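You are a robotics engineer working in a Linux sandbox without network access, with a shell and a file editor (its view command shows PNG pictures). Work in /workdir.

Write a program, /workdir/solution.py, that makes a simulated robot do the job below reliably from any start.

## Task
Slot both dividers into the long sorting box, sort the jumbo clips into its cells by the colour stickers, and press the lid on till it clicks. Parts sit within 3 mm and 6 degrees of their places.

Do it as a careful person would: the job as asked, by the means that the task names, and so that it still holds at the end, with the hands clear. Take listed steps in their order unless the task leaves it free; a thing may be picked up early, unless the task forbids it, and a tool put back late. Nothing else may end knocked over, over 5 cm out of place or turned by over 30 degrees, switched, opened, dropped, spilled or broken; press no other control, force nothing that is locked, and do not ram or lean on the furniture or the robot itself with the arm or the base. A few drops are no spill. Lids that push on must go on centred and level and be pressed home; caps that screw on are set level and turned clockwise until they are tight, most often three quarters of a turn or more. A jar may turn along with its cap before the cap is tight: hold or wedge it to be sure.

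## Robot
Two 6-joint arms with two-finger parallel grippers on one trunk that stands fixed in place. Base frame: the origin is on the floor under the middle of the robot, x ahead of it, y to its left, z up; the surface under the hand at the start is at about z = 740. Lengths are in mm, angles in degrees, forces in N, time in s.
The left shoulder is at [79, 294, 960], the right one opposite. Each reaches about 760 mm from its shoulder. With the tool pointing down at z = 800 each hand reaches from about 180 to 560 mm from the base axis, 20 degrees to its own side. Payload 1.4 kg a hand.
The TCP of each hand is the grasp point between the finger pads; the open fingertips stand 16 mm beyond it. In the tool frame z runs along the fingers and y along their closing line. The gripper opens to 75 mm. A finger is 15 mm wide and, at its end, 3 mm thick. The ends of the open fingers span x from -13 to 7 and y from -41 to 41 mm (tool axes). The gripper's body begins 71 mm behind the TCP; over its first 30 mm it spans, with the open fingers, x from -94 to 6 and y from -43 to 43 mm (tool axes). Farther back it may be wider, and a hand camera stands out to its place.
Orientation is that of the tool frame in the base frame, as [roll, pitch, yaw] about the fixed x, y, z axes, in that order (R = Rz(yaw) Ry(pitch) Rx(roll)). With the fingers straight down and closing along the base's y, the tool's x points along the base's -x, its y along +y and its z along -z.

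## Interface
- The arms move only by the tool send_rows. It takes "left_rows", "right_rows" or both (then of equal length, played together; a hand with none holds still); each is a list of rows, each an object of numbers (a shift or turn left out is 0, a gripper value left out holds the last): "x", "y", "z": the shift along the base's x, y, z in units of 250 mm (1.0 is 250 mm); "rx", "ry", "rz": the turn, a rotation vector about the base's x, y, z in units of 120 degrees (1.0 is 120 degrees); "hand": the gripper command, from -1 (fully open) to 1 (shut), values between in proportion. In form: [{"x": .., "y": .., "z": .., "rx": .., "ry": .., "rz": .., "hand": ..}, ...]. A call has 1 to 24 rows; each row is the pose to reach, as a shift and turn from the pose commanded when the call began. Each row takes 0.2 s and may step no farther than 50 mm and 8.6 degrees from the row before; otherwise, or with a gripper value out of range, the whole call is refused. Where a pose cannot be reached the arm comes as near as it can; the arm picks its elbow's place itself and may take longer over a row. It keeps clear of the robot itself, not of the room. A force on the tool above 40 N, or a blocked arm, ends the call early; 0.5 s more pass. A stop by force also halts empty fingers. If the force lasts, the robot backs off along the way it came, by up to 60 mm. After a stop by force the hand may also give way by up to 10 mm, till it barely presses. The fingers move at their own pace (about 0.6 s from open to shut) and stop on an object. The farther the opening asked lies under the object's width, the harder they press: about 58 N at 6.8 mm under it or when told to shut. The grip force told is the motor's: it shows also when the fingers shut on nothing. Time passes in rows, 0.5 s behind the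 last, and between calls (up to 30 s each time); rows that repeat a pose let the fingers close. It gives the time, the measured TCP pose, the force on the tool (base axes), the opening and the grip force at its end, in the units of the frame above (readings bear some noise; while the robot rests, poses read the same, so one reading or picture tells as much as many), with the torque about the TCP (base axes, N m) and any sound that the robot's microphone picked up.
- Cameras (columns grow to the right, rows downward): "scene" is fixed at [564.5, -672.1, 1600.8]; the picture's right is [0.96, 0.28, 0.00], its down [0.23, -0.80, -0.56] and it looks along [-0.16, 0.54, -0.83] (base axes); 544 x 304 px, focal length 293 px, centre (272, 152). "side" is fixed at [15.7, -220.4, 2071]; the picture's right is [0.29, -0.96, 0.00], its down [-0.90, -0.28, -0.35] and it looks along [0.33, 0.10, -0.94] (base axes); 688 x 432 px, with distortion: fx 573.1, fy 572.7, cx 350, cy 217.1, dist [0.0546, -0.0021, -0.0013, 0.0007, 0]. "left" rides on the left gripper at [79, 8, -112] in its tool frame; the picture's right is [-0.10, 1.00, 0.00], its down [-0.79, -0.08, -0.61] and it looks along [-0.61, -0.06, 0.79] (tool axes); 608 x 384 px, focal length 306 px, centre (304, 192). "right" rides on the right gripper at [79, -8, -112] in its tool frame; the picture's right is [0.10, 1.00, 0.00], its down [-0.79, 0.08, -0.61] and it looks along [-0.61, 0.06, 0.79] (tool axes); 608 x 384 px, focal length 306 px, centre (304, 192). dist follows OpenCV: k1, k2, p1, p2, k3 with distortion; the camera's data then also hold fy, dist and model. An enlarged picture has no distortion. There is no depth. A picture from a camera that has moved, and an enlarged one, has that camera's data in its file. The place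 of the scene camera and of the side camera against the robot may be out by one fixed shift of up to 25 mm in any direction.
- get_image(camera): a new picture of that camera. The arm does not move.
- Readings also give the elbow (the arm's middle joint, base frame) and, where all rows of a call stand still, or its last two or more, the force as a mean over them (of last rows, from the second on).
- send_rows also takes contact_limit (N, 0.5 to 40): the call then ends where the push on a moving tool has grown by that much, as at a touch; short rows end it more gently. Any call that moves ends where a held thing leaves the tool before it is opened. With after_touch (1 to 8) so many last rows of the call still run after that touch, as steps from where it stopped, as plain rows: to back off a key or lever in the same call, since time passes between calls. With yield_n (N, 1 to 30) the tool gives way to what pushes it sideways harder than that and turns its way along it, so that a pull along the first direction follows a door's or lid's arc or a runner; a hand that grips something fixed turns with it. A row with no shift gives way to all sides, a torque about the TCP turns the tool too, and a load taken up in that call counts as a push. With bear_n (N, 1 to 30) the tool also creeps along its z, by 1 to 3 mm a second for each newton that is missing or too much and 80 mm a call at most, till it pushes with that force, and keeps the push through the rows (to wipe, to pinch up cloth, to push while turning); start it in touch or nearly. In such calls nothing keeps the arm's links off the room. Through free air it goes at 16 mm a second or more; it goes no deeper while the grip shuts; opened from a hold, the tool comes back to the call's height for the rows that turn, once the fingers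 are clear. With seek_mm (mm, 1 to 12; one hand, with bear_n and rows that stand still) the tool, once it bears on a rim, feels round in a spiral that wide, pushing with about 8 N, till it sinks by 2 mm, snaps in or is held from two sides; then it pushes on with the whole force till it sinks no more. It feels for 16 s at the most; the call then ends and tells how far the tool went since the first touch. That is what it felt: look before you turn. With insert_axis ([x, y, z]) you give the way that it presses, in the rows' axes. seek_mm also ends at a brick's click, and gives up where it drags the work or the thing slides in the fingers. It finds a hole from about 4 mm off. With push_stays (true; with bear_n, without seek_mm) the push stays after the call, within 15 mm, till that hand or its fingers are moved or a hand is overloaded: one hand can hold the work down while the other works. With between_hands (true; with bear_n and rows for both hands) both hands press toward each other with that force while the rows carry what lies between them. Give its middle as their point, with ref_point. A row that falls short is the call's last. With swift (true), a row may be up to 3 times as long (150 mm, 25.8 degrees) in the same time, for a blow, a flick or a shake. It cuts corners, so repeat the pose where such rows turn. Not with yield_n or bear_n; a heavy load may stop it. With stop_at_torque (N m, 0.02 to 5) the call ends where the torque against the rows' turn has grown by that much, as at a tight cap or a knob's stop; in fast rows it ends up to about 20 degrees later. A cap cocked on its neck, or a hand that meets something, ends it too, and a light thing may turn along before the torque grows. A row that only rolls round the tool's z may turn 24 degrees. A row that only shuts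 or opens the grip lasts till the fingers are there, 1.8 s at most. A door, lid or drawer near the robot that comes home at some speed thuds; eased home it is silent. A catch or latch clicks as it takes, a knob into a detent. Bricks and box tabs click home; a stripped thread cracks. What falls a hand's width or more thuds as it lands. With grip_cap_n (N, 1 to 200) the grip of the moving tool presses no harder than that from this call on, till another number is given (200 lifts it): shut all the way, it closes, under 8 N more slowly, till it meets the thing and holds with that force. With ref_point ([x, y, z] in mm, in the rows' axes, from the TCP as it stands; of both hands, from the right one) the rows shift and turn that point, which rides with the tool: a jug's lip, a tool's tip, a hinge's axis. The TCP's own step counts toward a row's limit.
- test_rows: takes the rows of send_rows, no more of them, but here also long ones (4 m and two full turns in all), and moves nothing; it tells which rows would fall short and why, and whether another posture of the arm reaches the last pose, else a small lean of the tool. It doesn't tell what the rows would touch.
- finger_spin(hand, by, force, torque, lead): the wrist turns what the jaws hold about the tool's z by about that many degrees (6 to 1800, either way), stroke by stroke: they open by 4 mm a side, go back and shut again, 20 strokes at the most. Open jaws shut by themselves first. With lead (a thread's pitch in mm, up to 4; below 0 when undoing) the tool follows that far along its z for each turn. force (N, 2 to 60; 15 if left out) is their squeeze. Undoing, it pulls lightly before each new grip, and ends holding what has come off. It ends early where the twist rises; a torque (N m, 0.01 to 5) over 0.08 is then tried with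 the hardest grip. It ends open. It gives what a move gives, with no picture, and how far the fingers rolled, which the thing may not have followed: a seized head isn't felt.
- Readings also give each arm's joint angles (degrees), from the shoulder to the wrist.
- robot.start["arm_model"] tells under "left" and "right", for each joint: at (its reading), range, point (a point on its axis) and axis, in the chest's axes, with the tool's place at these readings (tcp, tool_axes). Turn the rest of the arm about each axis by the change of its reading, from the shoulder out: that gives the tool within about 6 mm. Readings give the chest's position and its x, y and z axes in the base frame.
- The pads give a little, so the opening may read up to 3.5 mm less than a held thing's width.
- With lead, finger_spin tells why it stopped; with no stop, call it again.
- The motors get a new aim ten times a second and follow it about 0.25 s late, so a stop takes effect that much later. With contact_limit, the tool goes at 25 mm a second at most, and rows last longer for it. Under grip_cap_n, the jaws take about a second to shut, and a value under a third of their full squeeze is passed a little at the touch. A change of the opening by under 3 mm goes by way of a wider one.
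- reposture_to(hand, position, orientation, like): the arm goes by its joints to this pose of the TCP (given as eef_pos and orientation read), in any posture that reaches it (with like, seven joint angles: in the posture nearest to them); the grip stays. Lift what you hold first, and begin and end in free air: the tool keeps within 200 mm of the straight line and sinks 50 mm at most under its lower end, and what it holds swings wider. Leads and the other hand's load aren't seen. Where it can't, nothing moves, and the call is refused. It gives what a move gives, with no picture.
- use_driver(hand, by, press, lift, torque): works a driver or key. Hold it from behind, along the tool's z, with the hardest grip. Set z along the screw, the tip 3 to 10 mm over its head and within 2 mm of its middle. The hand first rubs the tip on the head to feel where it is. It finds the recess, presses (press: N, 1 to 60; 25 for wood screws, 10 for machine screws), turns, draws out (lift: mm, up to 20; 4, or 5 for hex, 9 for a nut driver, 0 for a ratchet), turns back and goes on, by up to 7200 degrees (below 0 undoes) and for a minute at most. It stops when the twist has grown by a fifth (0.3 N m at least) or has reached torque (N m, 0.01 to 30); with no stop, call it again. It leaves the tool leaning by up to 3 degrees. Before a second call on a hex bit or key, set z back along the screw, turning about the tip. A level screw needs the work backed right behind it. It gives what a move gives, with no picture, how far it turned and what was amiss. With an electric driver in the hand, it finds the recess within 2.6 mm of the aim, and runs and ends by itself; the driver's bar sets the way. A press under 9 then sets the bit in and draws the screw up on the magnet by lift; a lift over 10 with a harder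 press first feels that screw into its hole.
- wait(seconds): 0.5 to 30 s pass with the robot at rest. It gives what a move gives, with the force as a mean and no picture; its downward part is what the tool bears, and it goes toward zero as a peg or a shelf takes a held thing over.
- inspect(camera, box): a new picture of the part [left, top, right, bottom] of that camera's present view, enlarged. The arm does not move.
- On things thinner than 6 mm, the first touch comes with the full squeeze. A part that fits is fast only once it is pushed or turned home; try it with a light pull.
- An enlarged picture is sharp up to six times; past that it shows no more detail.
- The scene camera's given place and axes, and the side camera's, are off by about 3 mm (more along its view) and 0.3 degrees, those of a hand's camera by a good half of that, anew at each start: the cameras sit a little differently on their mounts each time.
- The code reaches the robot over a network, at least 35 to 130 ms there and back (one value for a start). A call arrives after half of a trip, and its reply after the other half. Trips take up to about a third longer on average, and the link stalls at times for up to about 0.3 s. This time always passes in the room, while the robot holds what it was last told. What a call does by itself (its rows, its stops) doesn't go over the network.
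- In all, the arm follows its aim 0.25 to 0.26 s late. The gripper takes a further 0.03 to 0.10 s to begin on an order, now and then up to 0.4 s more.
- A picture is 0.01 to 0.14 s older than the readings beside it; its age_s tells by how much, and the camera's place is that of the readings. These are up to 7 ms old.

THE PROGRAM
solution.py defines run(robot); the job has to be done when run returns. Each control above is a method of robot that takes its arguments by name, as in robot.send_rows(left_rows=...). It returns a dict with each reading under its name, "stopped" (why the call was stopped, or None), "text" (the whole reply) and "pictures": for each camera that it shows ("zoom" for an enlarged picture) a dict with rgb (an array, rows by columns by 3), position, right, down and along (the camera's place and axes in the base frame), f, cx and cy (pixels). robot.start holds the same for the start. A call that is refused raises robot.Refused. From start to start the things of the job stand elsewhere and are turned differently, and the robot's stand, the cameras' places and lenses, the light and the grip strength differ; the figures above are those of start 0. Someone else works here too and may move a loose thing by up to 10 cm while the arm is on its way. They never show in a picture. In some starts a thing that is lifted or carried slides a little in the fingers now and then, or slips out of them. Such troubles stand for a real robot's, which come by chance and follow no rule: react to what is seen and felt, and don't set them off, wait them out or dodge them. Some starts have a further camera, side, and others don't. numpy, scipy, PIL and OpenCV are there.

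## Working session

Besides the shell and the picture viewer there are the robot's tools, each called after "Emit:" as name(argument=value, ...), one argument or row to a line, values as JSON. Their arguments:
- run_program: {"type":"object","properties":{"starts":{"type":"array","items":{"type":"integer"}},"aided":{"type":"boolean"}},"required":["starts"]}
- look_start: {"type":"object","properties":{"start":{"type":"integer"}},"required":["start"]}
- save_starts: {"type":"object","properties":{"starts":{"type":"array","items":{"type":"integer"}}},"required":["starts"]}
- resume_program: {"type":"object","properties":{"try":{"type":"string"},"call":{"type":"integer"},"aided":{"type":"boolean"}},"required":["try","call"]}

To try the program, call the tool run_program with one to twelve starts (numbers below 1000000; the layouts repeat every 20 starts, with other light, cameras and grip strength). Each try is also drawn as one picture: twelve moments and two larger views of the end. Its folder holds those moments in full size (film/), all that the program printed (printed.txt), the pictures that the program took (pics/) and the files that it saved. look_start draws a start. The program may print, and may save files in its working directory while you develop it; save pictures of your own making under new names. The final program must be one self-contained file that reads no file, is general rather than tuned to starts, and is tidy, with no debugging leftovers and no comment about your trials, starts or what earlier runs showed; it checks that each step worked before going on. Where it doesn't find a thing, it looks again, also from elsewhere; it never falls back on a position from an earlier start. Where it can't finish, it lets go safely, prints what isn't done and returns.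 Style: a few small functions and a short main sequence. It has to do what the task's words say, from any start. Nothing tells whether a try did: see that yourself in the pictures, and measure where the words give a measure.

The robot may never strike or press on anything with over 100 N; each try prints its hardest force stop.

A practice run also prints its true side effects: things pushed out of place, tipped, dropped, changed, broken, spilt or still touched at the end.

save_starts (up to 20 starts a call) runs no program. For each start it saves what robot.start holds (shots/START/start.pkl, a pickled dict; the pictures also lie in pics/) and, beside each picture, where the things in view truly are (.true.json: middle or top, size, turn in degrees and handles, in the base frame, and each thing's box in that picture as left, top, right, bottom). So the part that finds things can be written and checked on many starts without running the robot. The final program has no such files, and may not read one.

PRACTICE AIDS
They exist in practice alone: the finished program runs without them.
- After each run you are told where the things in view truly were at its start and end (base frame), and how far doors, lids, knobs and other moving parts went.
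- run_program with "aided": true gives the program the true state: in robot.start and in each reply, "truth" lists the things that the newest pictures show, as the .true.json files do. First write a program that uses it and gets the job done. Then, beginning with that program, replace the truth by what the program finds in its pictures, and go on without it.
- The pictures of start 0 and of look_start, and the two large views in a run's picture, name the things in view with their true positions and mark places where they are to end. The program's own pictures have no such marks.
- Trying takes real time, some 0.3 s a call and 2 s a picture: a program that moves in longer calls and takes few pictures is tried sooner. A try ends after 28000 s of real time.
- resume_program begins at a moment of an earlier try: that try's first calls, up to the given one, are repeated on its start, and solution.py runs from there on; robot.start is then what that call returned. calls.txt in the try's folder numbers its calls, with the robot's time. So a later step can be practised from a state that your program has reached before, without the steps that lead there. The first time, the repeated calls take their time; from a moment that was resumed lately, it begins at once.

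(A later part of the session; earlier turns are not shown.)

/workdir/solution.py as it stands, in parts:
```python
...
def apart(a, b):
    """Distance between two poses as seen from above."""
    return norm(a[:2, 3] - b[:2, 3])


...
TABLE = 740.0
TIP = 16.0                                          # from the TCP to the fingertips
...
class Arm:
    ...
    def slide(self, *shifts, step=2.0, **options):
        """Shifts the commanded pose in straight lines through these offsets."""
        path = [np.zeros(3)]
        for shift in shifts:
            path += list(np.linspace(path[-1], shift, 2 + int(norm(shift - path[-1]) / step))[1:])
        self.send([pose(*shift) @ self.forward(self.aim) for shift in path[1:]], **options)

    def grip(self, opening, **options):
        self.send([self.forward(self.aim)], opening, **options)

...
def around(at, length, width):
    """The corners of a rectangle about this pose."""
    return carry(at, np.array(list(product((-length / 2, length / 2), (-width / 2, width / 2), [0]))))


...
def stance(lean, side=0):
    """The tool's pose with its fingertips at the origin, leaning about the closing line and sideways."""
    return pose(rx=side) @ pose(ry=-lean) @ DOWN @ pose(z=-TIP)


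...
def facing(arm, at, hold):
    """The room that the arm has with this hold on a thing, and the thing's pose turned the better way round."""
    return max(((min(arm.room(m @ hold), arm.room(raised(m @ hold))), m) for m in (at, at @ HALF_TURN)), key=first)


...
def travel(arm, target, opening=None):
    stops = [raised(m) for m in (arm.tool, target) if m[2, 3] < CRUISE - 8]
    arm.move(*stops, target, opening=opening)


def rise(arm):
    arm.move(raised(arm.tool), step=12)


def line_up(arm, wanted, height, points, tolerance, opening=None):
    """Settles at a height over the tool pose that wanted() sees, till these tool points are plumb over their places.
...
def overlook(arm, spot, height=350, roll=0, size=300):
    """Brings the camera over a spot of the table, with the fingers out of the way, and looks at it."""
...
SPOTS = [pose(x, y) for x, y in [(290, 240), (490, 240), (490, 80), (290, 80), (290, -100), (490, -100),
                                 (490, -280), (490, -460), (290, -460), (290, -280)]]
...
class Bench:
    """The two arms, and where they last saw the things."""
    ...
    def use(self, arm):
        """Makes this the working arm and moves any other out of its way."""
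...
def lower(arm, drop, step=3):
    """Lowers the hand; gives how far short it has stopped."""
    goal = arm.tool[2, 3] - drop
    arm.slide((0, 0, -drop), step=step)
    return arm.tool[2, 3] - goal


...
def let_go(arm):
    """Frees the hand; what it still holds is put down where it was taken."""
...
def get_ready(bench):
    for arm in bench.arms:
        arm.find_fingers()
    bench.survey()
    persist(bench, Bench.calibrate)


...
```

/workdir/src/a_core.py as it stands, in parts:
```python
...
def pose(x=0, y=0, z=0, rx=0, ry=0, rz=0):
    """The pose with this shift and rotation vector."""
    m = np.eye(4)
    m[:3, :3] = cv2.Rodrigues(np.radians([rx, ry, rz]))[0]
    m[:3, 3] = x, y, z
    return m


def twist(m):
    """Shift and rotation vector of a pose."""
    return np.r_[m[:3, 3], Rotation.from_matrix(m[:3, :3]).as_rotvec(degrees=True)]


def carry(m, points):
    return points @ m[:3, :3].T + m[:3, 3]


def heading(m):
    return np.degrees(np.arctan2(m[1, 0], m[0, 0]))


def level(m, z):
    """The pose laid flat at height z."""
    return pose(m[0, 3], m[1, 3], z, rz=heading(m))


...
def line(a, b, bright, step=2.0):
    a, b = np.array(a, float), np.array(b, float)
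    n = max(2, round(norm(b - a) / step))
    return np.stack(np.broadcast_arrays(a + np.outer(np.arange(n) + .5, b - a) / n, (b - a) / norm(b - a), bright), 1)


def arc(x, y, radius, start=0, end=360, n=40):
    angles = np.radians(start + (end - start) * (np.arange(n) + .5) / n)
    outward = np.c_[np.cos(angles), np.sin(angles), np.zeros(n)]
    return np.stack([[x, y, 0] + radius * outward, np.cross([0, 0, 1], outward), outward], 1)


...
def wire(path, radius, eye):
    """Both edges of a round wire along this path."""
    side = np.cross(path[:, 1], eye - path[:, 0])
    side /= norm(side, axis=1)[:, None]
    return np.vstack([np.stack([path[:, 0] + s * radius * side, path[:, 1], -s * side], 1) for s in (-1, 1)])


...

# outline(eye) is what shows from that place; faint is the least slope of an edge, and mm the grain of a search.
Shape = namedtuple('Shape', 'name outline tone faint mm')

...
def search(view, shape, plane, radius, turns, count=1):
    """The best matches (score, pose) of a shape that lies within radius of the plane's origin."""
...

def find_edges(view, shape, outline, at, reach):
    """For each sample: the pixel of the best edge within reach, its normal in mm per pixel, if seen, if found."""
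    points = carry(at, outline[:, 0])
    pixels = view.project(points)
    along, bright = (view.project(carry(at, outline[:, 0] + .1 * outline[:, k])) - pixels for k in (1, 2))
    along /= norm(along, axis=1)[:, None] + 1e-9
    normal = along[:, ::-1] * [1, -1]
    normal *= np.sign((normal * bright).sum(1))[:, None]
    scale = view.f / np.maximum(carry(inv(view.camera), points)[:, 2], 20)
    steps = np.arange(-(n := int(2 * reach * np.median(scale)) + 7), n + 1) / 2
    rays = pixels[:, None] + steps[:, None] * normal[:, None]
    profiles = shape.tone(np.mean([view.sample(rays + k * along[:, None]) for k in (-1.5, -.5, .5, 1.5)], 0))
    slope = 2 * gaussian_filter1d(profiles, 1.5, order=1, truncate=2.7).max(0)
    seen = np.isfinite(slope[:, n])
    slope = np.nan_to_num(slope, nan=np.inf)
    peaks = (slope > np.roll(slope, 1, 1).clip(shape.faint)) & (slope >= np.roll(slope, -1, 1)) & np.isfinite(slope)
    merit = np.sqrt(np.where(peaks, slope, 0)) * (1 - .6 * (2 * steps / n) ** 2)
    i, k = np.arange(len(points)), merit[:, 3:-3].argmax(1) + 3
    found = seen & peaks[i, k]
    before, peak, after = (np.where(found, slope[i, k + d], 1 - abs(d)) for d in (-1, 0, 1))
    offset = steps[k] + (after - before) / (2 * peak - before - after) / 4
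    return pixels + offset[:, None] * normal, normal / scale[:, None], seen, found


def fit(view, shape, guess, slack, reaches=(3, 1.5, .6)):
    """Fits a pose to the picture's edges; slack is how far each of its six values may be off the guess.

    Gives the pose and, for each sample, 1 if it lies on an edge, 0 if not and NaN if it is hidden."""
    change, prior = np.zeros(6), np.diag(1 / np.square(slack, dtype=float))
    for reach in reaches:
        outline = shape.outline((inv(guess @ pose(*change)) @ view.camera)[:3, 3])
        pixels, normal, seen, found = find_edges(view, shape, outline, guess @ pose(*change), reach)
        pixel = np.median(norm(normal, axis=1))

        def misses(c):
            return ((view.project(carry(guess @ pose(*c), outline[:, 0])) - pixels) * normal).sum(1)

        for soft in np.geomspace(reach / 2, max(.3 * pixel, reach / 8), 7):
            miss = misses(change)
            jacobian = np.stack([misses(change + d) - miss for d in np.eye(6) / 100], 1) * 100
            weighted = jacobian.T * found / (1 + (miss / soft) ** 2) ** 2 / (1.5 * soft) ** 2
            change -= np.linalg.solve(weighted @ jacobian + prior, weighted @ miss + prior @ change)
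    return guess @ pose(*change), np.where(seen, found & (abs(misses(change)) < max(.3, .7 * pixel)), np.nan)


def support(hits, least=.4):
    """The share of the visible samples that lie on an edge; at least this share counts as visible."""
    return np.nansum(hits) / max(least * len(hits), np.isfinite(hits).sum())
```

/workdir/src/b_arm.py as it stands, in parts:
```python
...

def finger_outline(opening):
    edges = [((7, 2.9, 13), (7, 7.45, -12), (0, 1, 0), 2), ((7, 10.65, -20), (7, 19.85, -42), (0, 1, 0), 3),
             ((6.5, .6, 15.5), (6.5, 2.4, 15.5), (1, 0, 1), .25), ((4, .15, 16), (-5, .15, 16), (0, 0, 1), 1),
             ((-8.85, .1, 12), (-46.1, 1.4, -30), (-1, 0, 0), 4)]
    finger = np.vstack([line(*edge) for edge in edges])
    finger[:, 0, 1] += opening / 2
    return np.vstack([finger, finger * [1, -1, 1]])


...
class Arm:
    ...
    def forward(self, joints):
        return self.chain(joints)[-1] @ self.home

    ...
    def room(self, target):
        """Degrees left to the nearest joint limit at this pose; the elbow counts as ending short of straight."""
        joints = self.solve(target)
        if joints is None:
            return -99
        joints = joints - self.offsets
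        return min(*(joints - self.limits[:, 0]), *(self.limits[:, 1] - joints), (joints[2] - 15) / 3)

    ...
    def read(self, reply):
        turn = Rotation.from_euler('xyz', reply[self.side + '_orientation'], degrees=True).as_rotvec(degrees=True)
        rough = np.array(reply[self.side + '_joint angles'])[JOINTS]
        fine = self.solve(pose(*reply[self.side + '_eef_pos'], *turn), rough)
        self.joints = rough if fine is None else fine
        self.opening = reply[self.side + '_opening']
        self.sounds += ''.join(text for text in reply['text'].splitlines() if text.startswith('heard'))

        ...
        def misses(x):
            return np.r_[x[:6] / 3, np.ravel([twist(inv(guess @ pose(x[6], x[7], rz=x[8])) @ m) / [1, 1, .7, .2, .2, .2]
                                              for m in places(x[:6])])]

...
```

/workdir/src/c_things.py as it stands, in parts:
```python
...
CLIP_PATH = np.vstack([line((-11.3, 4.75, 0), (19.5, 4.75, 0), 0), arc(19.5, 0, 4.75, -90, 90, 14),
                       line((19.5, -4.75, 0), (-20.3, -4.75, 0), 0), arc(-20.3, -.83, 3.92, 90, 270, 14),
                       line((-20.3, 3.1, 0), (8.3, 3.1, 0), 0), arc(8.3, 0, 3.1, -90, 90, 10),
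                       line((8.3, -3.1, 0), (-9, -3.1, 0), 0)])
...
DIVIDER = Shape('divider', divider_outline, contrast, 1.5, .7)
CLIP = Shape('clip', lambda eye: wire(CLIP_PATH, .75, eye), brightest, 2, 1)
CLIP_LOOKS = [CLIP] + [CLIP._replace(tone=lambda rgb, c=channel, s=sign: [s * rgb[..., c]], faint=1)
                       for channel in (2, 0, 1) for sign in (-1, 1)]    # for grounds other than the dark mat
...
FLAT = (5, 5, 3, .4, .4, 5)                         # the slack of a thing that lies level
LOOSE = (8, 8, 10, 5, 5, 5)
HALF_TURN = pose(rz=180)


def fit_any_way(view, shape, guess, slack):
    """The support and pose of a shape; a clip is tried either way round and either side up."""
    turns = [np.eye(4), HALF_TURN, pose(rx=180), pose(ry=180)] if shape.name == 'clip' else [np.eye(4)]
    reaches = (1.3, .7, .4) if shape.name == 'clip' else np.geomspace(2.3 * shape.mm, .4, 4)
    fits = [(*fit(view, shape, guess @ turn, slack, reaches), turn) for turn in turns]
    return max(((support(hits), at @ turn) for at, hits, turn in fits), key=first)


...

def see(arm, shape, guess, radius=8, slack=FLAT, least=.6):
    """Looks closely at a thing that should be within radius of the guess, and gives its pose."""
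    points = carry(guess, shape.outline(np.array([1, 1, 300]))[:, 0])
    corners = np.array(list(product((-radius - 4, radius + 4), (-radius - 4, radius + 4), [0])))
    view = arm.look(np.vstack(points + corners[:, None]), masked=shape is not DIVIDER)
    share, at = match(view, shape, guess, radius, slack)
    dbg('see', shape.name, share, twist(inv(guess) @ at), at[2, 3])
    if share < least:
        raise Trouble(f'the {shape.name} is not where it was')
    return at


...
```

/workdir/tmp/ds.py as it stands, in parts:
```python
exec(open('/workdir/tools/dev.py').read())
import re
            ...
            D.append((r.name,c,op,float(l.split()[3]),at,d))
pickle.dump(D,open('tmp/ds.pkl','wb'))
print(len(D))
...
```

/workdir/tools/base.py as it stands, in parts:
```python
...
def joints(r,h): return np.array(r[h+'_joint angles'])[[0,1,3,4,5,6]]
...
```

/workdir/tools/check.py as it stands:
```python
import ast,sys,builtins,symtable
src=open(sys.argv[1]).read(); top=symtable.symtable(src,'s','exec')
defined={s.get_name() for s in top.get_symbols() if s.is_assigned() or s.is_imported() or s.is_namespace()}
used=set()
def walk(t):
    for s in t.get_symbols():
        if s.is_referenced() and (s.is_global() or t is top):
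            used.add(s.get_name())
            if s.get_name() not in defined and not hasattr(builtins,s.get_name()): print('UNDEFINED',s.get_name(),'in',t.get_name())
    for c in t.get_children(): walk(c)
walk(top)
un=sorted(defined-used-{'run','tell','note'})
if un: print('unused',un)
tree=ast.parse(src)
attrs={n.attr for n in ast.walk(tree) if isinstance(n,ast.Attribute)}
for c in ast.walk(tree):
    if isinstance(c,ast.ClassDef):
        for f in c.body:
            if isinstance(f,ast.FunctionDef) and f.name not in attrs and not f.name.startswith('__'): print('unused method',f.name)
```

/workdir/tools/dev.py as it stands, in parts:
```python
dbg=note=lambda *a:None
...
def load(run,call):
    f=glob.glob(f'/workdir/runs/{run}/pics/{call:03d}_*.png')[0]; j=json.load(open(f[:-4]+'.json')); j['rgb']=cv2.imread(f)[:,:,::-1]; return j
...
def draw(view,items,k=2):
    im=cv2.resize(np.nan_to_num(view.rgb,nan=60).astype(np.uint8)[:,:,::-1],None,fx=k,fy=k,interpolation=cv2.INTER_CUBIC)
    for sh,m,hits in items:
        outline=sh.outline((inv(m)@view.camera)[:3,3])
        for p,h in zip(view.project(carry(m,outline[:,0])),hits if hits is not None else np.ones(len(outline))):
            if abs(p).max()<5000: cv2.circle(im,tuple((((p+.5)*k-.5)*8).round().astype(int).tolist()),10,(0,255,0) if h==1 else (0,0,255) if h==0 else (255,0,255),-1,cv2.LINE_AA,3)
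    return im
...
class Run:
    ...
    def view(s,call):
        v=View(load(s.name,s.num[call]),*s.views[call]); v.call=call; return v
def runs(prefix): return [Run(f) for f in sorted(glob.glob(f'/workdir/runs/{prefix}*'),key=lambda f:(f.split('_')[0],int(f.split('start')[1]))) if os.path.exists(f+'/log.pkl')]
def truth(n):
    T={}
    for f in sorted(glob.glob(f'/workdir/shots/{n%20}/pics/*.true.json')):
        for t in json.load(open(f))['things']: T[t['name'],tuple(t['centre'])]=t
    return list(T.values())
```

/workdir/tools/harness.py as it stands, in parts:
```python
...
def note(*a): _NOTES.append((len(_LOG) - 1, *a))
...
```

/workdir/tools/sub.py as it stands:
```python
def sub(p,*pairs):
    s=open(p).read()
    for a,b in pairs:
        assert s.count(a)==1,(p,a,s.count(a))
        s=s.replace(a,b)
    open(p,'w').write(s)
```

```bash
cd /workdir && cat > tmp/v1.py <<'E'
exec(open('/workdir/tools/dev.py').read())
import inspect,time
src=open('src/a_core.py').read()
src=src[src.index('def find_edges'):]
D=[d for d in pickle.load(open('tmp/ds.pkl','rb')) if d[2]>40]
R={n:Run(n) for n in {d[0] for d in D}}
V=[R[d[0]].view(d[1]) for d in D]
true=np.array([d[5][0]<20 and d[5][2]<10 and (d[5][1]>748 or d[5][1]<742) for d in D]); inbox=np.array([d[5][0]<30 for d in D])&~true
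def outer(eye):
    w=wire(CLIP_PATH,.75,eye); p=w[:,0]-.75*w[:,2]; p[:,2]=0
    return w[norm(p[:,None]-CLIP_PATH[:,0],axis=2).min(1)>1.15]
def trial(name,shape,reaches):
    rng=np.random.default_rng(0); out=[]; t=time.time()
    for d,v in zip(D,V):
        g=level(d[4],748)@pose(*rng.normal(0,3,2),rz=rng.normal(0,2))
        fits=[]
        for _,a in search(v,CLIP,g,12,range(-6,7,2),2):
            for turn in [np.eye(4), HALF_TURN, pose(rx=180), pose(ry=180)]:
                at,h=fit(v,shape,a@turn,(5,5,8,1,1,5),reaches); fits.append((support(h),at[2,3]))
        out.append(max(fits))
    out=np.array(out); z=out[true,1]-np.array([d[5][1] for d in D])[true]
    print(name,'true',np.sort(out[true,0])[:9],np.median(out[true,0]).round(2),'false',np.sort(out[~true&~inbox,0])[-5:],'z',np.percentile(z,[0,5,50,95,100]),round(time.time()-t))
print(true.sum(),inbox.sum(),len(D))
trial('old',CLIP,(1.3,.7,.4))
O=CLIP._replace(outline=outer)
trial('outer',O,(1.3,.7,.4)); trial('outer2',O,(2,1,.6))
exec(src.replace('gaussian_filter1d(profiles, 1.5,','gaussian_filter1d(profiles, max(1.5,.8*np.median(scale)),').replace('+ 7), n + 1','+ 7+int(np.median(scale))), n + 1').replace('max(.3, .7 * pixel)','max(.4, .7 * pixel)'))
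trial('smooth',O,(2,1,.6))
exec(src.replace('2 * gaussian_filter1d(profiles, 1.5, order=1, truncate=2.7)','8*np.median(scale)*gaussian_filter1d(-np.gradient(profiles,axis=-1), 2*np.median(scale), order=1, truncate=2.7)').replace('2 * reach * np','2 * (reach+2) * np').replace('max(.3, .7 * pixel)','max(.45, .7 * pixel)'))
P=np.vstack([line((-11.3, 3.92, 0), (9, 3.92, 0), 0),line((11, 4.75, 0), (19.5, 4.75, 0), 0), arc(19.5, 0, 4.75, -90, 90, 14),line((19.5, -4.75, 0), (11, -4.75, 0), 0),line((9, -3.92, 0), (-9, -3.92, 0), 0),line((-10, -4.75, 0), (-20.3, -4.75, 0), 0), arc(-20.3, -.83, 3.92, 90, 270, 14),line((-20.3, 3.1, 0), (-12, 3.1, 0), 0), arc(8.3, 0, 3.1, -50, 50, 6)])
P[:,2]=np.cross(P[:,1],[0,0,1])
trial('ridge',CLIP._replace(outline=lambda e:P),(2,1,.6))
E
python tmp/v1.py
```

```text
99 14 158
old true [0.45 0.46 0.47 0.47 0.52 0.53 0.53 0.54 0.54] 0.9 false [0.31 0.31 0.31 0.32 0.34] z [-6.05 -5.07 -0.04  3.18  5.62] 16
outer true [0.52 0.53 0.59 0.59 0.62 0.62 0.64 0.64 0.68] 0.99 false [0.43 0.45 0.45 0.46 0.57] z [-6.6  -5.3  -0.14  2.76  5.6 ] 19
outer2 true [0.58 0.59 0.59 0.59 0.61 0.61 0.64 0.69 0.72] 0.99 false [0.45 0.45 0.46 0.46 0.54] z [-5.87 -5.29 -0.05  2.73  5.42] 20
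smooth true [0.54 0.56 0.63 0.66 0.94 0.94 0.94 0.94 0.95] 1.0 false [0.46 0.47 0.48 0.51 0.57] z [-6.29 -5.59 -0.16  2.69  5.23] 20
ridge true [0.49 0.51 0.51 0.56 0.77 0.83 0.83 0.84 0.84] 0.91 false [0.56 0.58 0.58 0.63 0.64] z [-5.   -4.44 -0.28  2.43  4.37] 16
```

```bash
cd /workdir && python - <<'E'
s=open('tmp/v1.py').read()
s=s.replace("    print(name,'true'","    print([(d[0][-3:],d[1],o[0].round(2),d[5]) for d,o,t in zip(D,out,true) if t and o[0]<.9]);print(name,'true'")
s='\n'.join(l for l in s.split('\n') if not l.startswith(("trial('o","trial('r")))
exec(s)
E
```

```text
99 14 158
[('106', 440, np.float64(0.66), (np.float64(1.0753525801137347), 751.0, 0)), ('106', 582, np.float64(0.56), (np.float64(2.270292217741814), 751.0, 0)), ('106', 614, np.float64(0.63), (np.float64(1.2993346480021635), 751.0, 0)), ('106', 646, np.float64(0.54), (np.float64(2.91716626853354), 751.0, 0))]
smooth true [0.54 0.56 0.63 0.66 0.94 0.94 0.94 0.94 0.95] 1.0 false [0.46 0.47 0.48 0.51 0.57] z [-6.29 -5.59 -0.16  2.69  5.23] 21
```

```bash
cd /workdir && rm -f tmp/a.png; grep -n "calibrated\|turns\|residual" runs/015_start106/dbg.txt | cut -c1-150; python - <<'E'
exec(open('tools/dev.py').read())
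r=Run('015_start106'); ims=[]
for d in pickle.load(open('tmp/ds.pkl','rb')):
    if d[0]==r.name and d[1] in(440,582):
        v=r.view(d[1]); 
        for sl in [(5,5,8,1,1,5),(5,5,8,10,10,5)]:
            s,at=fit_any_way(v,CLIP,d[4],sl); print(s,twist(inv(level(at,0))@at),v.f,v.rgb.shape,r.log[d[1]][1])
        b=max((f for f in r.fits if f[0]==d[1]),key=lambda f:support(f[3].astype(float)))
        im=draw(v,[(CLIP,b[4],b[3])],4); c=(b[2].mean(0)*4).astype(int); ims.append(np.pad(im,((400,400),(400,400),(0,0)))[c[1]+80:c[1]+720,c[0]+200:c[0]+600])
cv2.imwrite('tmp/a.png',np.hstack(ims))
E
```

```text
3:[30] residual 0.35
5:[33] residual 0.67
7:[36] residual 2.42
8:[36] calibrated right True [-0.    0.23 -1.07  0.04  1.27  0.4 ] [ 522.33 -183.41  741.11    0.21   -0.59 -137.74] [0.55 1.   0.47 0.55 0.73 1.   1.
11:[44] residual 0.25
13:[47] residual 0.83
15:[50] residual 1.46
16:[50] calibrated left True [-0.   -0.69  1.1  -0.01 -1.66 -0.74] [ 508.15 -185.87  741.11   -0.04   -0.33 -138.59] [0.63 1.   0.56 0.58 0.73 1.   1.
17:[50] turns [1.1  1.41] [ 520.14 -174.8   741.3    -0.     -0.   -138.59]
0.5364583333333334 [ -0.     0.   752.89  -0.09   0.52   0.  ] 750.2 (384, 608, 3) {'camera': 'right', 'box': [202, 0, 450, 156]}
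0.5729166666666666 [  0.     0.   751.71  -3.55  -1.31  -0.04] 750.2 (384, 608, 3) {'camera': 'right', 'box': [202, 0, 450, 156]}
0.5364583333333334 [  0.     0.   751.46  -0.16   0.15   0.  ] 756.3 (384, 608, 3) {'camera': 'right', 'box': [212, 0, 458, 155]}
0.5625 [ -0.     0.   749.72  11.28   2.95  -0.29] 756.3 (384, 608, 3) {'camera': 'right', 'box': [212, 0, 458, 155]}
```

View /workdir/tmp/a.png

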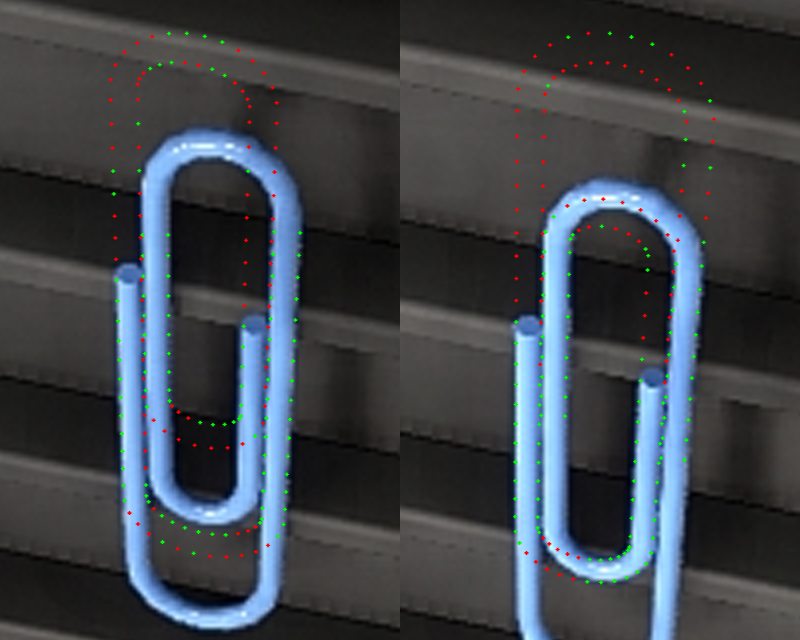

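```bash
cd /workdir && python - <<'E'
exec(open('tools/sub.py').read())
sub('src/a_core.py',
('''    """Both edges of a round wire along this path."""
    side = np.cross(path[:, 1], eye - path[:, 0])
    side /= norm(side, axis=1)[:, None]
    return np.vstack([np.stack([path[:, 0] + s * radius * side, path[:, 1], -s * side], 1) for s in (-1, 1)])
''','''    """The edges of a round wire along this path, but for those where it lies against itself."""
    side = np.cross(path[:, 1], eye - path[:, 0])
    side *= radius / norm(side, axis=1)[:, None]
    edges = np.vstack([np.stack([path[:, 0] + s * side, path[:, 1], -s * side], 1) for s in (-1, 1)])
    beyond = (edges[:, 0] - edges[:, 2]) * [1, 1, 0]
    return edges[norm(beyond[:, None] - path[:, 0], axis=2).min(1) > 1.5 * radius]
'''),
('''# outline(eye) is what shows from that place; faint is the least slope of an edge, and mm the grain of a search.
Shape = namedtuple('Shape', 'name outline tone faint mm')''','''# outline(eye) is what shows from that place; faint is the least slope of an edge, mm the grain of a search,
# and blur the size of the glints that are smoothed away.
Shape = namedtuple('Shape', 'name outline tone faint mm blur', defaults=[0])'''),
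('''    steps = np.arange(-(n := int(2 * reach * np.median(scale)) + 7), n + 1) / 2
''','''    sigma = max(1.5, 2 * shape.blur * np.median(scale))
    steps = np.arange(-(n := int(2 * reach * np.median(scale) + 2 * sigma) + 4), n + 1) / 2
'''),
('gaussian_filter1d(profiles, 1.5,','gaussian_filter1d(profiles, sigma,'),
('''    return guess @ pose(*change), np.where(seen, found & (abs(misses(change)) < max(.3, .7 * pixel)), np.nan)''',
'''    close = abs(misses(change)) < max(.3, shape.blur, .7 * pixel)
    return guess @ pose(*change), np.where(seen, found & close, np.nan)'''))
s=open('src/c_things.py').read()
a,b=s.index('def fit_any_way'),s.index('def see(')
s=s[:a]+'''def refine(view, shape, guess, slack):
    """The support and pose of a shape that lies all but at the guess."""
    at, hits = fit(view, shape, guess, slack, np.geomspace(2.3 * shape.mm, max(.4, 1.5 * shape.blur), 4))
    return support(hits), at


def match(view, shape, guess, radius, slack=FLAT, turn=6):
    """The support and pose of the best fit near the guess; a clip may lie either way round and either side up."""
    fits = []
    for look, flip in product(CLIP_LOOKS, FLIPS) if shape is CLIP else [(shape, np.eye(4))]:
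        for _, at in [(0, guess @ flip), *search(view, look, guess @ flip, radius, range(-turn, turn + 1, 2), 2)]:
            share, at = refine(view, look, at, slack)
            fits.append((share, at @ flip))
        if max(fits, key=first)[0] > .92:
            break
    return max(fits, key=first)


'''+s[b:]
s=s.replace("brightest, 2, 1)","brightest, 2, 1, .4)").replace("HALF_TURN = pose(rz=180)\n","HALF_TURN = pose(rz=180)\nFLIPS = [np.eye(4), HALF_TURN, pose(rx=180), pose(ry=180)]\n")
open('src/c_things.py','w').write(s)
s=open('src/f_steps.py').read().replace('fit_any_way','refine'); open('src/f_steps.py','w').write(s)
sub('src/b_arm.py',
('''

def finger_outline''','''BEAM = np.array([(0, 0, 825), (120, 416, 18)])      # middle and half size of the beam that bears the shoulders
HAND = np.array([(x, s * y, z, radius) for s in (-1, 1)     # balls round the gripper and its camera
                 for x, y, z, radius in [(-78, 38, -62, 73), (0, 53, -50, 56), (104, 8, -130, 40)]])


def finger_outline'''),
('''        """Degrees left to the nearest joint limit at this pose; the elbow counts as ending short of straight."""''',
'''        """Degrees left at this pose to a joint's limit, to a straight elbow or to the robot's own body."""'''),
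('''        return min(*(joints - self.limits[:, 0]), *(self.limits[:, 1] - joints), (joints[2] - 15) / 3)''',
'''        gaps = norm((abs(carry(self.forward(joints), HAND[:, :3]) - BEAM[0]) - BEAM[1]).clip(0), axis=1) - HAND[:, 3]
        return min(*(joints - self.limits[:, 0]), *(self.limits[:, 1] - joints), (joints[2] - 15) / 3, *gaps / 2)'''))
E
sed -n 1,14p src/b_arm.py
python - <<'E'
exec(open('/workdir/tools/dev.py').read())
A=[]
for n in range(20):
    T=truth(n); m=[t for t in T if 'mat' in t['name']][0]; M=pose(*m['centre'],rz=m['yaw'])
    for t in T:
        if 'clip' in t['name']:
            c=inv(M)@pose(*t['centre'],rz=t['yaw']); A.append((c[0,3],c[1,3],(heading(c)+90)%180-90))
    print(n,m['centre'][:2],m['yaw'],m['size'][:2],[(t['centre'][:2],t['yaw']) for t in T if 'sorting box' in t['name']],end=' | ')
A=np.array(A); print(len(A),np.percentile(abs(A[:,0]),[0,5,25,50,75,95,100]),np.percentile(abs(A[:,2]),[0,25,50,75,100]))
E
```

```text
# ---------------------------------------------------------------- one arm with its camera

TABLE = 740.0
TIP = 16.0                                          # from the TCP to the fingertips
DOWN = pose(ry=180)                                 # fingers down, camera toward the robot
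FRICTION = np.array([.2, .85, .45, .4, .3, .45])    # degrees by which each joint trails its command
WAY = np.array([1, 1, 1, -1, 1, 1])                 # the way each joint turns as the hand settles
JOINTS = [0, 1, 3, 4, 5, 6]                         # the entries of the joint readings that move
BEAM = np.array([(0, 0, 825), (120, 416, 18)])      # middle and half size of the beam that bears the shoulders
HAND = np.array([(x, s * y, z, radius) for s in (-1, 1)     # balls round the gripper and its camera
                 for x, y, z, radius in [(-78, 38, -62, 73), (0, 53, -50, 56), (104, 8, -130, 40)]])


def finger_outline(opening):
0 [496.0, 112.0] -107.0 [180.0, 230.0] [([424.0, -113.0], 176.0)] | 1 [488.0, 5.0] -83.0 [180.0, 230.0] [([510.0, -255.0], 34.0)] | Traceback (most recent call last):
  File "<stdin>", line 4, in <module>
IndexError: list index out of range
```

```bash
cd /workdir && python - <<'E'
exec(open('/workdir/tools/dev.py').read())
A=[]
for n in range(20):
    T=truth(n); m=[t for t in T if 'mat' in t['name']]
    print(n,sum('clip' in t['name'] for t in T),[(t['name'][-3:],*map(int,t['centre'][:2]),int(t['yaw'])) for t in T if t['name'][-3:] in('box','mat','lid','ock')])
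    if not m: continue
    m=m[0]; M=pose(*m['centre'],rz=m['yaw'])
    for t in T:
        if 'clip' in t['name']:
            c=inv(M)@pose(*t['centre'],rz=t['yaw']); A.append((c[0,3],c[1,3],(heading(c)+90)%180-90))
A=np.array(A); print(len(A),np.percentile(abs(A[:,0]),[0,5,25,50,75,95,100]),np.percentile(abs(A[:,2]),[0,25,50,75,100]))
E
```

```text
0 10 [('box', 424, -113, 176), ('lid', 480, -456, -126), ('mat', 496, 112, -107), ('ock', 477, -273, -67)]
1 10 [('box', 510, -255, 34), ('lid', 469, -531, -121), ('ock', 377, -360, -94), ('mat', 488, 5, -83)]
2 10 [('box', 273, -147, 52), ('lid', 273, -483, 86), ('ock', 317, -304, -85)]
3 9 [('box', 284, -70, 33), ('lid', 373, -367, -108), ('mat', 293, 156, -90), ('ock', 254, -220, -89)]
4 10 [('box', 443, -108, 155), ('lid', 605, -381, 0), ('mat', 462, 128, -88), ('ock', 447, -237, -93)]
5 10 [('box', 424, -188, 3), ('lid', 519, -404, -98), ('mat', 447, 47, -81), ('ock', 394, -343, -65)]
6 10 [('box', 516, -179, -137), ('lid', 577, -385, -83), ('mat', 503, 49, -95), ('ock', 428, -350, -113)]
7 10 [('box', 367, -241, 25), ('lid', 380, -427, 90), ('mat', 388, -12, -91), ('ock', 294, -410, -66)]
8 10 [('box', 337, -246, -16), ('lid', 407, -437, -100), ('ock', 301, -437, -108), ('mat', 361, -30, -84)]
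9 10 [('box', 403, -57, 85), ('lid', 405, -313, -74), ('mat', 347, 198, -95), ('ock', 301, -225, -85)]
10 10 [('box', 374, -93, -17), ('lid', 586, -441, -7), ('ock', 405, -218, -78), ('mat', 414, 97, -91)]
11 10 [('box', 449, -132, 109), ('lid', 457, -361, 83), ('mat', 464, 110, -90), ('ock', 362, -326, -84)]
12 10 [('box', 414, -110, -27), ('lid', 406, -394, 10), ('mat', 400, 124, -102), ('ock', 330, -246, -60)]
13 10 [('box', 425, -176, 160), ('lid', 420, -545, 16), ('mat', 408, 28, -81), ('ock', 453, -380, -127)]
14 10 [('box', 457, -159, -86), ('lid', 514, -436, 105), ('ock', 379, -265, -80), ('mat', 417, 111, -69)]
15 10 [('box', 518, -157, 2), ('lid', 543, -464, -68), ('ock', 421, -369, -84), ('mat', 500, 34, -86)]
16 10 [('box', 468, -142, -104), ('lid', 468, -456, -2), ('mat', 458, 101, -75), ('ock', 494, -333, -83)]
17 10 [('box', 339, -100, -33), ('lid', 363, -403, -88), ('mat', 334, 91, -92), ('ock', 216, -265, -124)]
18 10 [('box', 507, -144, -70), ('lid', 518, -396, -83), ('mat', 444, 85, -94), ('ock', 422, -313, -98)]
19 10 [('box', 328, -114, 171), ('lid', 393, -299, 89), ('mat', 351, 135, -84), ('ock', 275, -296, -66)]
189 [38.76 39.58 40.48 41.21 42.91 44.58 45.73] [ 1.  4.  9. 13. 18.]
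```

```bash
cd /workdir && cat > tools/picks.py <<'E'
exec(open('/workdir/tools/dev.py').read())
import re
for r in runs(sys.argv[1]):
    L=open(f'/workdir/runs/{r.name}/dbg.txt').read().split('\n'); out=[]
    for i,l in enumerate(L):
        if ' CLIP ' in l: lean=re.search(r'(?:left|right) \[(.*?)\]',l)[1].split()
        if 'took' in l and 'short' in L[i-1]:
            c=int(re.match(r'\[(\d+)',l)[1]); side='left' if 'left_rows' in r.log[c][1] else 'right'
            def tilt(c):
                p=np.array(r.log[c][2][side+'_eef_pos']) if side+'_eef_pos' in r.log[c][2] else np.zeros(3)
                T=[t for t in r.log[c][2].get('truth') or [] if 'clip' in t['name']]
                return min(T,key=lambda t:norm(t['centre']-p+[0,0,14]))['tilt'] if T else -1
            out.append('%d/%d s%.1f o%.1f f%d t%d,%d,%d'%(float(lean[0]),-float(lean[1]),float(L[i-1].split()[2]),float(l.split()[2]),float(l.split()[3]),tilt(c-1),tilt(c),tilt(c+1)))
    print(r.name,' | '.join(out))
E
python tools/picks.py 015
```

```text
015_start100 0/20 s2.4 o9.8 f31 t0,4,4 | 0/20 s3.0 o9.6 f31 t0,19,19 | 0/28 s4.0 o10.1 f24 t0,5,5 | 0/20 s5.3 o10.2 f26 t0,1,1 | 0/20 s1.9 o10.1 f27 t0,12,11 | 0/20 s-0.7 o9.9 f25 t0,3,2 | 0/28 s2.2 o10.2 f19 t0,4,4 | -7/27 s5.6 o9.9 f24 t0,1,0 | 0/20 s0.8 o10.0 f29 t0,1,1 | -15/19 s4.4 o10.0 f21 t0,7,8 | 0/20 s2.6 o9.6 f29 t0,20,20
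015_start101 0/20 s5.2 o10.2 f11 t0,0,1 | 0/20 s5.0 o9.8 f23 t0,2,2 | 0/20 s2.7 o10.1 f21 t0,1,2 | 0/20 s1.7 o10.1 f20 t0,10,9 | -7/27 s2.7 o10.0 f22 t0,6,5 | 0/28 s2.7 o10.1 f20 t0,0,0 | -7/27 s2.2 o9.8 f19 t0,1,1 | 0/20 s0.5 o10.2 f11 t0,2,2 | 0/20 s2.5 o10.0 f25 t0,4,4
015_start102 0/20 s1.3 o9.7 f23 t0,22,22 | 0/20 s1.9 o10.1 f23 t0,9,9 | 0/20 s2.1 o9.9 f23 t0,6,6 | 0/20 s1.7 o10.1 f19 t0,0,0 | 0/20 s0.8 o9.8 f22 t0,5,5 | 0/20 s1.5 o10.2 f20 t0,0,0 | 0/20 s0.5 o10.0 f26 t0,0,0 | 0/20 s0.0 o9.7 f23 t0,1,2 | 0/20 s1.1 o9.9 f25 t0,5,5
015_start103 0/20 s2.4 o9.9 f24 t0,15,15 | 0/20 s5.4 o10.1 f23 t0,1,1 | 0/20 s2.9 o10.1 f18 t0,0,1 | 0/20 s1.9 o10.1 f23 t0,1,1 | 0/20 s5.3 o9.3 f22 t0,25,0 | 0/20 s2.0 o9.9 f24 t0,0,1 | 0/20 s0.6 o9.8 f26 t0,4,4 | 0/20 s4.6 o10.3 f24 t0,0,1 | 0/20 s6.3 o9.9 f22 t0,0,0
015_start104 0/20 s5.3 o9.6 f24 t0,18,18 | 0/20 s1.7 o10.2 f9 t0,4,4 | 0/20 s5.5 o9.9 f25 t0,2,2 | 0/20 s2.3 o10.0 f24 t0,0,0 | -7/13 s3.5 o9.8 f25 t0,4,4 | 0/20 s2.7 o9.5 f28 t0,26,26 | 0/28 s2.7 o9.9 f26 t0,4,4 | 0/20 s-0.5 o9.9 f22 t0,7,6 | 0/20 s2.4 o9.8 f34 t0,0,2 | 0/20 s2.1 o10.0 f23 t0,3,2 | 0/28 s2.8 o9.7 f27 t0,0,1
015_start105 0/20 s5.0 o10.3 f24 t0,2,3 | 0/20 s2.0 o10.0 f28 t0,9,9 | 0/20 s2.7 o9.5 f26 t0,16,16 | 0/20 s2.4 o10.4 f12 t0,1,1 | -7/19 s4.7 o9.3 f28 t0,15,16 | 0/20 s2.4 o10.1 f25 t0,1,1 | 0/20 s5.5 o6.1 f0 t0,90,90 | 0/20 s2.7 o10.0 f22 t0,1,1 | -7/19 s6.7 o5.9 f0 t0,0,0
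015_start106 0/28 s3.5 o10.1 f25 t0,0,1 | 0/20 s5.2 o9.9 f21 t0,0,1 | 0/20 s2.9 o10.0 f27 t0,1,0 | 0/20 s1.9 o9.7 f22 t0,13,12 | -7/27 s1.6 o9.5 f21 t0,6,5 | 0/28 s2.1 o9.9 f22 t0,2,2 | 0/20 s-0.9 o9.9 f30 t0,1,2 | -15/27 s2.8 o9.6 f26 t0,0,1 | 0/20 s2.3 o9.7 f22 t0,0,1 | -15/19 s3.9 o9.8 f23 t0,0,1 | 0/20 s2.4 o9.7 f25 t0,23,23
015_start108 0/20 s4.7 o9.3 f26 t0,24,60 | 0/20 s2.9 o10.3 f13 t0,9,9 | 0/20 s5.5 o10.0 f25 t0,0,0 | 0/20 s1.6 o10.0 f25 t0,2,2 | 0/20 s2.5 o9.7 f23 t0,23,26 | 0/20 s2.6 o10.0 f27 t0,0,0 | 0/20 s2.6 o9.7 f22 t0,0,0 | 0/20 s2.6 o10.2 f24 t0,9,9 | 0/20 s1.6 o9.9 f24 t0,0,0 | 0/20 s2.3 o9.9 f24 t0,1,1 | 0/20 s5.1 o10.2 f21 t0,0,0
```

```bash
cd /workdir && cat > tmp/exp17.py <<'E'

VAR = [('s20c5', pose(4.5, z=-3) @ stance(20), 11, 0, 5), ('s20c7', pose(4.5, z=-3) @ stance(20), 11, 7, 7.5),
       ('s30deep', pose(4.5, z=-5.5) @ stance(30), 11, 6.5, 15), ('s0', pose(z=-5) @ stance(0), 11, 7, 7.5),
       ('e0c7', pose(rz=90) @ pose(z=-5) @ stance(0), 50, 45, 7.5), ('e20c15', pose(rz=90) @ pose(4, z=-5) @ stance(20), 50, 45.5, 15)]
def run(robot):
    bench = Bench(robot); get_ready(bench); R = bench.arms[0]; bench.use(R); clips = []; tried = []
    for spot in SPOTS:
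        view = overlook(R, spot)
        hints = sorted(((s, at, k) for k, look in enumerate(CLIP_LOOKS) for s, at in search(view, look, level(spot, TABLE + 8), 130, range(0, 360, 5), 12) if s > .58), key=first, reverse=True)
        false = 0
        for s, at, k in hints:
            if false < 3 and all(apart(at, o) > 22 for o in tried):
                tried.append(at); v = R.look(around(at, 74, 36)); share, m = match(v, CLIP, at, 12, (5, 5, 8, 1, 1, 5))
                note('hint', s, k, at, share, m, view.call); dbg('hint', s, k, share, m[:3, 3])
                if share > .85 and 744 < m[2, 3] < 758: clips.append(level(m, TABLE + 11))
                else: false += 1
    n = 0
    for rnd in range(6):
        for i, at in enumerate(clips):
            name, hold, width, shut, cap = VAR[(i + rnd) % 6]
            room, at = facing(R, at, hold)
            if room < 4 or n > 44: continue
            n += 1
            try:
                travel(R, pose(z=22) @ at @ hold, width + 19)
                at = see(R, CLIP, at, 14, (5, 5, 8, 1, 1, 5), .75)
                def wanted():
                    nonlocal at
                    at = see(R, CLIP, level(at, at[2, 3]), 7)
                    return at @ hold
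                short = lower(R, line_up(R, wanted, 11, [(0, 0, TIP)], 1.5, width + (8 if width < 20 else 6)))
                clips[i] = level(at, at[2, 3]); t = robot.last['t']
                R.grip(shut, grip_cap_n=cap); o, f, t = R.opening, robot.last['right_grasp_force'], robot.last['t'] - t
                R.slide((0, 0, 25), step=8); o2, f2 = R.opening, robot.last['right_grasp_force']; p = np.array(robot.last['right_eef_pos'])
                held = hold @ inv(R.tool) @ see(R, CLIP, R.tool @ inv(hold), 7, (4, 2, 2, 10, 6, 3), 0)
                T = min((t for t in robot.last['truth'] if 'clip' in t['name']), key=lambda t: norm(t['centre'] - p + [0, 0, 14]))
                dbg('PICK', name, short, o, f, t, o2, f2, held[2, 3], T['tilt'], T['centre'][2])
                R.slide((0, 0, -24), step=6); R.grip(width + 6); rise(R)
            except Trouble as trouble:
                dbg('TROUBLE', trouble); let_go(R)
E
cat src/*.py tmp/exp17.py tools/harness.py > solution.py; python tools/check.py solution.py
```

```text
unused ['_sys']
```

Emit:
run_program(
  starts=[102,105,108,12],
  aided=true,
)

```text
start 102: the program ran to its end; ended at 635 s after 452 calls; force stops 0; side effects: none; picture: runs/017_start102/film.png
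truly, at the start (base frame, mm): long sorting box middle [273.0, -147.0, 750.0], turned 52.0 degrees; box divider middle [315.0, -279.0, 755.0], turned -85.0 degrees; box divider middle [319.0, -329.0, 755.0], turned -85.0 degrees; jumbo clip middle [204.0, 121.0, 751.0], turned -96.0 degrees; jumbo clip middle [203.0, 37.0, 751.0], turned 74.0 degrees; jumbo clip middle [251.0, 118.0, 751.0], turned -88.0 degrees; jumbo clip middle [249.0, 34.0, 751.0], turned 105.0 degrees; jumbo clip middle [293.0, 114.0, 751.0], turned -80.0 degrees; jumbo clip middle [291.0, 31.0, 751.0], turned 75.0 degrees; jumbo clip middle [339.0, 111.0, 751.0], turned 89.0 degrees; jumbo clip middle [339.0, 31.0, 751.0], turned -101.0 degrees; jumbo clip middle [386.0, 110.0, 751.0], turned -101.0 degrees; jumbo clip middle [381.0, 26.0, 751.0], turned -101.0 degrees; long box lid middle [273.0, -483.0, 744.0], turned 86.0 degrees; ribbed sorting mat middle [294.0, 73.0, 745.0], turned -92.0 degrees; slotted block middle [317.0, -304.0, 747.0], turned -85.0 degrees
truly, at the end (base frame, mm): long sorting box middle [273.0, -147.0, 750.0], turned 52.0 degrees; box divider middle [315.0, -279.0, 755.0], turned -85.0 degrees; box divider middle [319.0, -329.0, 755.0], turned -85.0 degrees; jumbo clip middle [218.0, 111.0, 751.0], turned -99.0 degrees; jumbo clip middle [203.0, 31.0, 751.0], turned 75.0 degrees; jumbo clip middle [251.0, 112.0, 755.0], turned -102.0 degrees; jumbo clip middle [246.0, 31.0, 751.0], turned 110.0 degrees; jumbo clip middle [302.0, 105.0, 751.0], turned -81.0 degrees; jumbo clip middle [273.0, 21.0, 751.0], turned 114.0 degrees; jumbo clip middle [333.0, 99.0, 751.0], turned 90.0 degrees; jumbo clip middle [330.0, 34.0, 751.0], turned -97.0 degrees; jumbo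 clip middle [455.0, 100.0, 741.0], turned 16.0 degrees; jumbo clip middle [365.0, 26.0, 751.0], turned -62.0 degrees; long box lid middle [273.0, -483.0, 744.0], turned 86.0 degrees; ribbed sorting mat middle [291.0, 68.0, 745.0], turned -94.0 degrees; sorting chart middle [573.0, -120.0, 873.0], turned -89.0 degrees

start 105: the program ran to its end; ended at 638 s after 467 calls; force stops 0; side effects: none; picture: runs/017_start105/film.png
truly, at the start (base frame, mm): long sorting box middle [424.0, -188.0, 750.0], turned 3.0 degrees; box divider middle [384.0, -321.0, 755.0], turned -65.0 degrees; box divider middle [404.0, -366.0, 755.0], turned -65.0 degrees; jumbo clip middle [351.0, 77.0, 751.0], turned -85.0 degrees; jumbo clip middle [366.0, -6.0, 751.0], turned 85.0 degrees; jumbo clip middle [397.0, 82.0, 751.0], turned -77.0 degrees; jumbo clip middle [411.0, -1.0, 751.0], turned 116.0 degrees; jumbo clip middle [439.0, 87.0, 751.0], turned -69.0 degrees; jumbo clip middle [453.0, 5.0, 751.0], turned 86.0 degrees; jumbo clip middle [484.0, 93.0, 751.0], turned 101.0 degrees; jumbo clip middle [500.0, 13.0, 751.0], turned -90.0 degrees; jumbo clip middle [531.0, 101.0, 751.0], turned -90.0 degrees; jumbo clip middle [543.0, 17.0, 751.0], turned -90.0 degrees; long box lid middle [519.0, -404.0, 744.0], turned -98.0 degrees; slotted block middle [394.0, -343.0, 747.0], turned -65.0 degrees; ribbed sorting mat middle [447.0, 47.0, 745.0], turned -81.0 degrees
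truly, at the end (base frame, mm): long sorting box middle [424.0, -188.0, 750.0], turned 3.0 degrees; box divider middle [384.0, -321.0, 755.0], turned -65.0 degrees; box divider middle [404.0, -366.0, 755.0], turned -65.0 degrees; jumbo clip middle [324.0, 56.0, 744.0], turned 9.0 degrees; jumbo clip middle [365.0, -27.0, 751.0], turned 127.0 degrees; jumbo clip middle [379.0, 64.0, 755.0], turned -79.0 degrees; jumbo clip middle [368.0, -42.0, 744.0], turned -175.0 degrees; jumbo clip middle [418.0, 66.0, 751.0], turned -75.0 degrees; jumbo clip middle [439.0, 3.0, 751.0], turned 92.0 degrees; jumbo clip middle [467.0, 80.0, 751.0], turned 104.0 degrees; jumbo clip middle [489.0, 5.0, 748.0], turned -172.0 degrees; jumbo clip middle [516.0, 85.0, 751.0], turned -88.0 degrees; jumbo clip middle [522.0, 4.0, 751.0], turned -92.0 degrees; long box lid middle [519.0, -404.0, 744.0], turned -98.0 degrees; ribbed sorting mat middle [431.0, 32.0, 745.0], turned -82.0 degrees; slotted block middle [394.0, -343.0, 747.0], turned -65.0 degrees

start 108: the program ran to its end; ended at 625 s after 451 calls; force stops 0; side effects: none; picture: runs/017_start108/film.png
truly, at the start (base frame, mm): long sorting box middle [337.0, -246.0, 750.0], turned -16.0 degrees; box divider middle [308.0, -413.0, 755.0], turned -108.0 degrees; box divider middle [293.0, -461.0, 755.0], turned -108.0 degrees; jumbo clip middle [266.0, 5.0, 751.0], turned -88.0 degrees; jumbo clip middle [277.0, -79.0, 751.0], turned 82.0 degrees; jumbo clip middle [313.0, 8.0, 751.0], turned -80.0 degrees; jumbo clip middle [322.0, -76.0, 751.0], turned 113.0 degrees; jumbo clip middle [355.0, 10.0, 751.0], turned -72.0 degrees; jumbo clip middle [364.0, -72.0, 751.0], turned 83.0 degrees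; jumbo clip middle [400.0, 14.0, 751.0], turned 98.0 degrees; jumbo clip middle [412.0, -66.0, 751.0], turned -93.0 degrees; jumbo clip middle [447.0, 20.0, 751.0], turned -93.0 degrees; jumbo clip middle [455.0, -64.0, 751.0], turned -93.0 degrees; long box lid middle [407.0, -437.0, 744.0], turned -100.0 degrees; ribbed sorting mat middle [361.0, -30.0, 745.0], turned -84.0 degrees; slotted block middle [301.0, -437.0, 747.0], turned -108.0 degrees
truly, at the end (base frame, mm): long sorting box middle [337.0, -246.0, 750.0], turned -16.0 degrees; box divider middle [308.0, -413.0, 755.0], turned -108.0 degrees; box divider middle [293.0, -461.0, 755.0], turned -108.0 degrees; jumbo clip middle [277.0, -55.0, 751.0], turned -92.0 degrees; jumbo clip middle [292.0, -152.0, 751.0], turned 96.0 degrees; jumbo clip middle [324.0, -51.0, 751.0], turned -88.0 degrees; jumbo clip middle [331.0, -130.0, 751.0], turned 117.0 degrees; jumbo clip middle [360.0, -57.0, 751.0], turned -61.0 degrees; jumbo clip middle [372.0, -131.0, 751.0], turned 83.0 degrees; jumbo clip middle [413.0, -75.0, 751.0], turned 105.0 degrees; jumbo clip middle [400.0, -125.0, 751.0], turned -56.0 degrees; jumbo clip middle [435.0, -42.0, 751.0], turned -126.0 degrees; jumbo clip middle [458.0, -122.0, 751.0], turned -93.0 degrees; long box lid middle [407.0, -437.0, 744.0], turned -100.0 degrees; ribbed sorting mat middle [369.0, -94.0, 745.0], turned -88.0 degrees; sorting chart middle [612.0, -345.0, 873.0], turned -89.0 degrees

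start 12: the program ran to its end; ended at 321 s after 245 calls; force stops 0; side effects: jumbo green is still touched; picture: runs/017_start12/film.png
truly, at the start (base frame, mm): long sorting box middle [414.0, -110.0, 750.0], turned -27.0 degrees; box divider middle [317.0, -224.0, 755.0], turned -60.0 degrees; box divider middle [342.0, -268.0, 755.0], turned -60.0 degrees; jumbo clip middle [321.0, 186.0, 751.0], turned -106.0 degrees; jumbo clip middle [305.0, 103.0, 751.0], turned 65.0 degrees; jumbo clip middle [366.0, 175.0, 751.0], turned -97.0 degrees; jumbo clip middle [350.0, 93.0, 751.0], turned 95.0 degrees; jumbo clip middle [407.0, 164.0, 751.0], turned -90.0 degrees; jumbo clip middle [390.0, 83.0, 751.0], turned 65.0 degrees; jumbo clip middle [451.0, 154.0, 751.0], turned 80.0 degrees; jumbo clip middle [438.0, 74.0, 751.0], turned -111.0 degrees; jumbo clip middle [498.0, 145.0, 751.0], turned -110.0 degrees; jumbo clip middle [479.0, 63.0, 751.0], turned -110.0 degrees; long box lid middle [406.0, -394.0, 744.0], turned 10.0 degrees; ribbed sorting mat middle [400.0, 124.0, 745.0], turned -102.0 degrees; slotted block middle [330.0, -246.0, 747.0], turned -60.0 degrees
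truly, at the end (base frame, mm): long sorting box middle [414.0, -110.0, 750.0], turned -27.0 degrees; box divider middle [317.0, -224.0, 755.0], turned -60.0 degrees; box divider middle [342.0, -268.0, 755.0], turned -60.0 degrees; jumbo clip middle [317.0, 189.0, 751.0], turned -107.0 degrees; jumbo clip middle [86.0, 85.0, 145.0], turned -140.0 degrees; jumbo clip middle [362.0, 175.0, 755.0], turned -103.0 degrees; jumbo clip middle [344.0, 89.0, 751.0], turned 92.0 degrees; jumbo clip middle [407.0, 164.0, 751.0], turned -90.0 degrees; jumbo clip middle [390.0, 82.0, 751.0], turned 65.0 degrees; jumbo clip middle [450.0, 153.0, 751.0], turned 80.0 degrees; jumbo clip middle [437.0, 73.0, 751.0], turned -111.0 degrees; jumbo clip middle [497.0, 145.0, 751.0], turned -110.0 degrees; jumbo clip middle [479.0, 62.0, 751.0], turned -110.0 degrees; long box lid middle [406.0, -394.0, 744.0], turned 10.0 degrees; ribbed sorting mat middle [400.0, 123.0, 745.0], turned -102.0 degrees; sorting chart middle [677.0, -112.0, 873.0], turned -90.0 degrees
```

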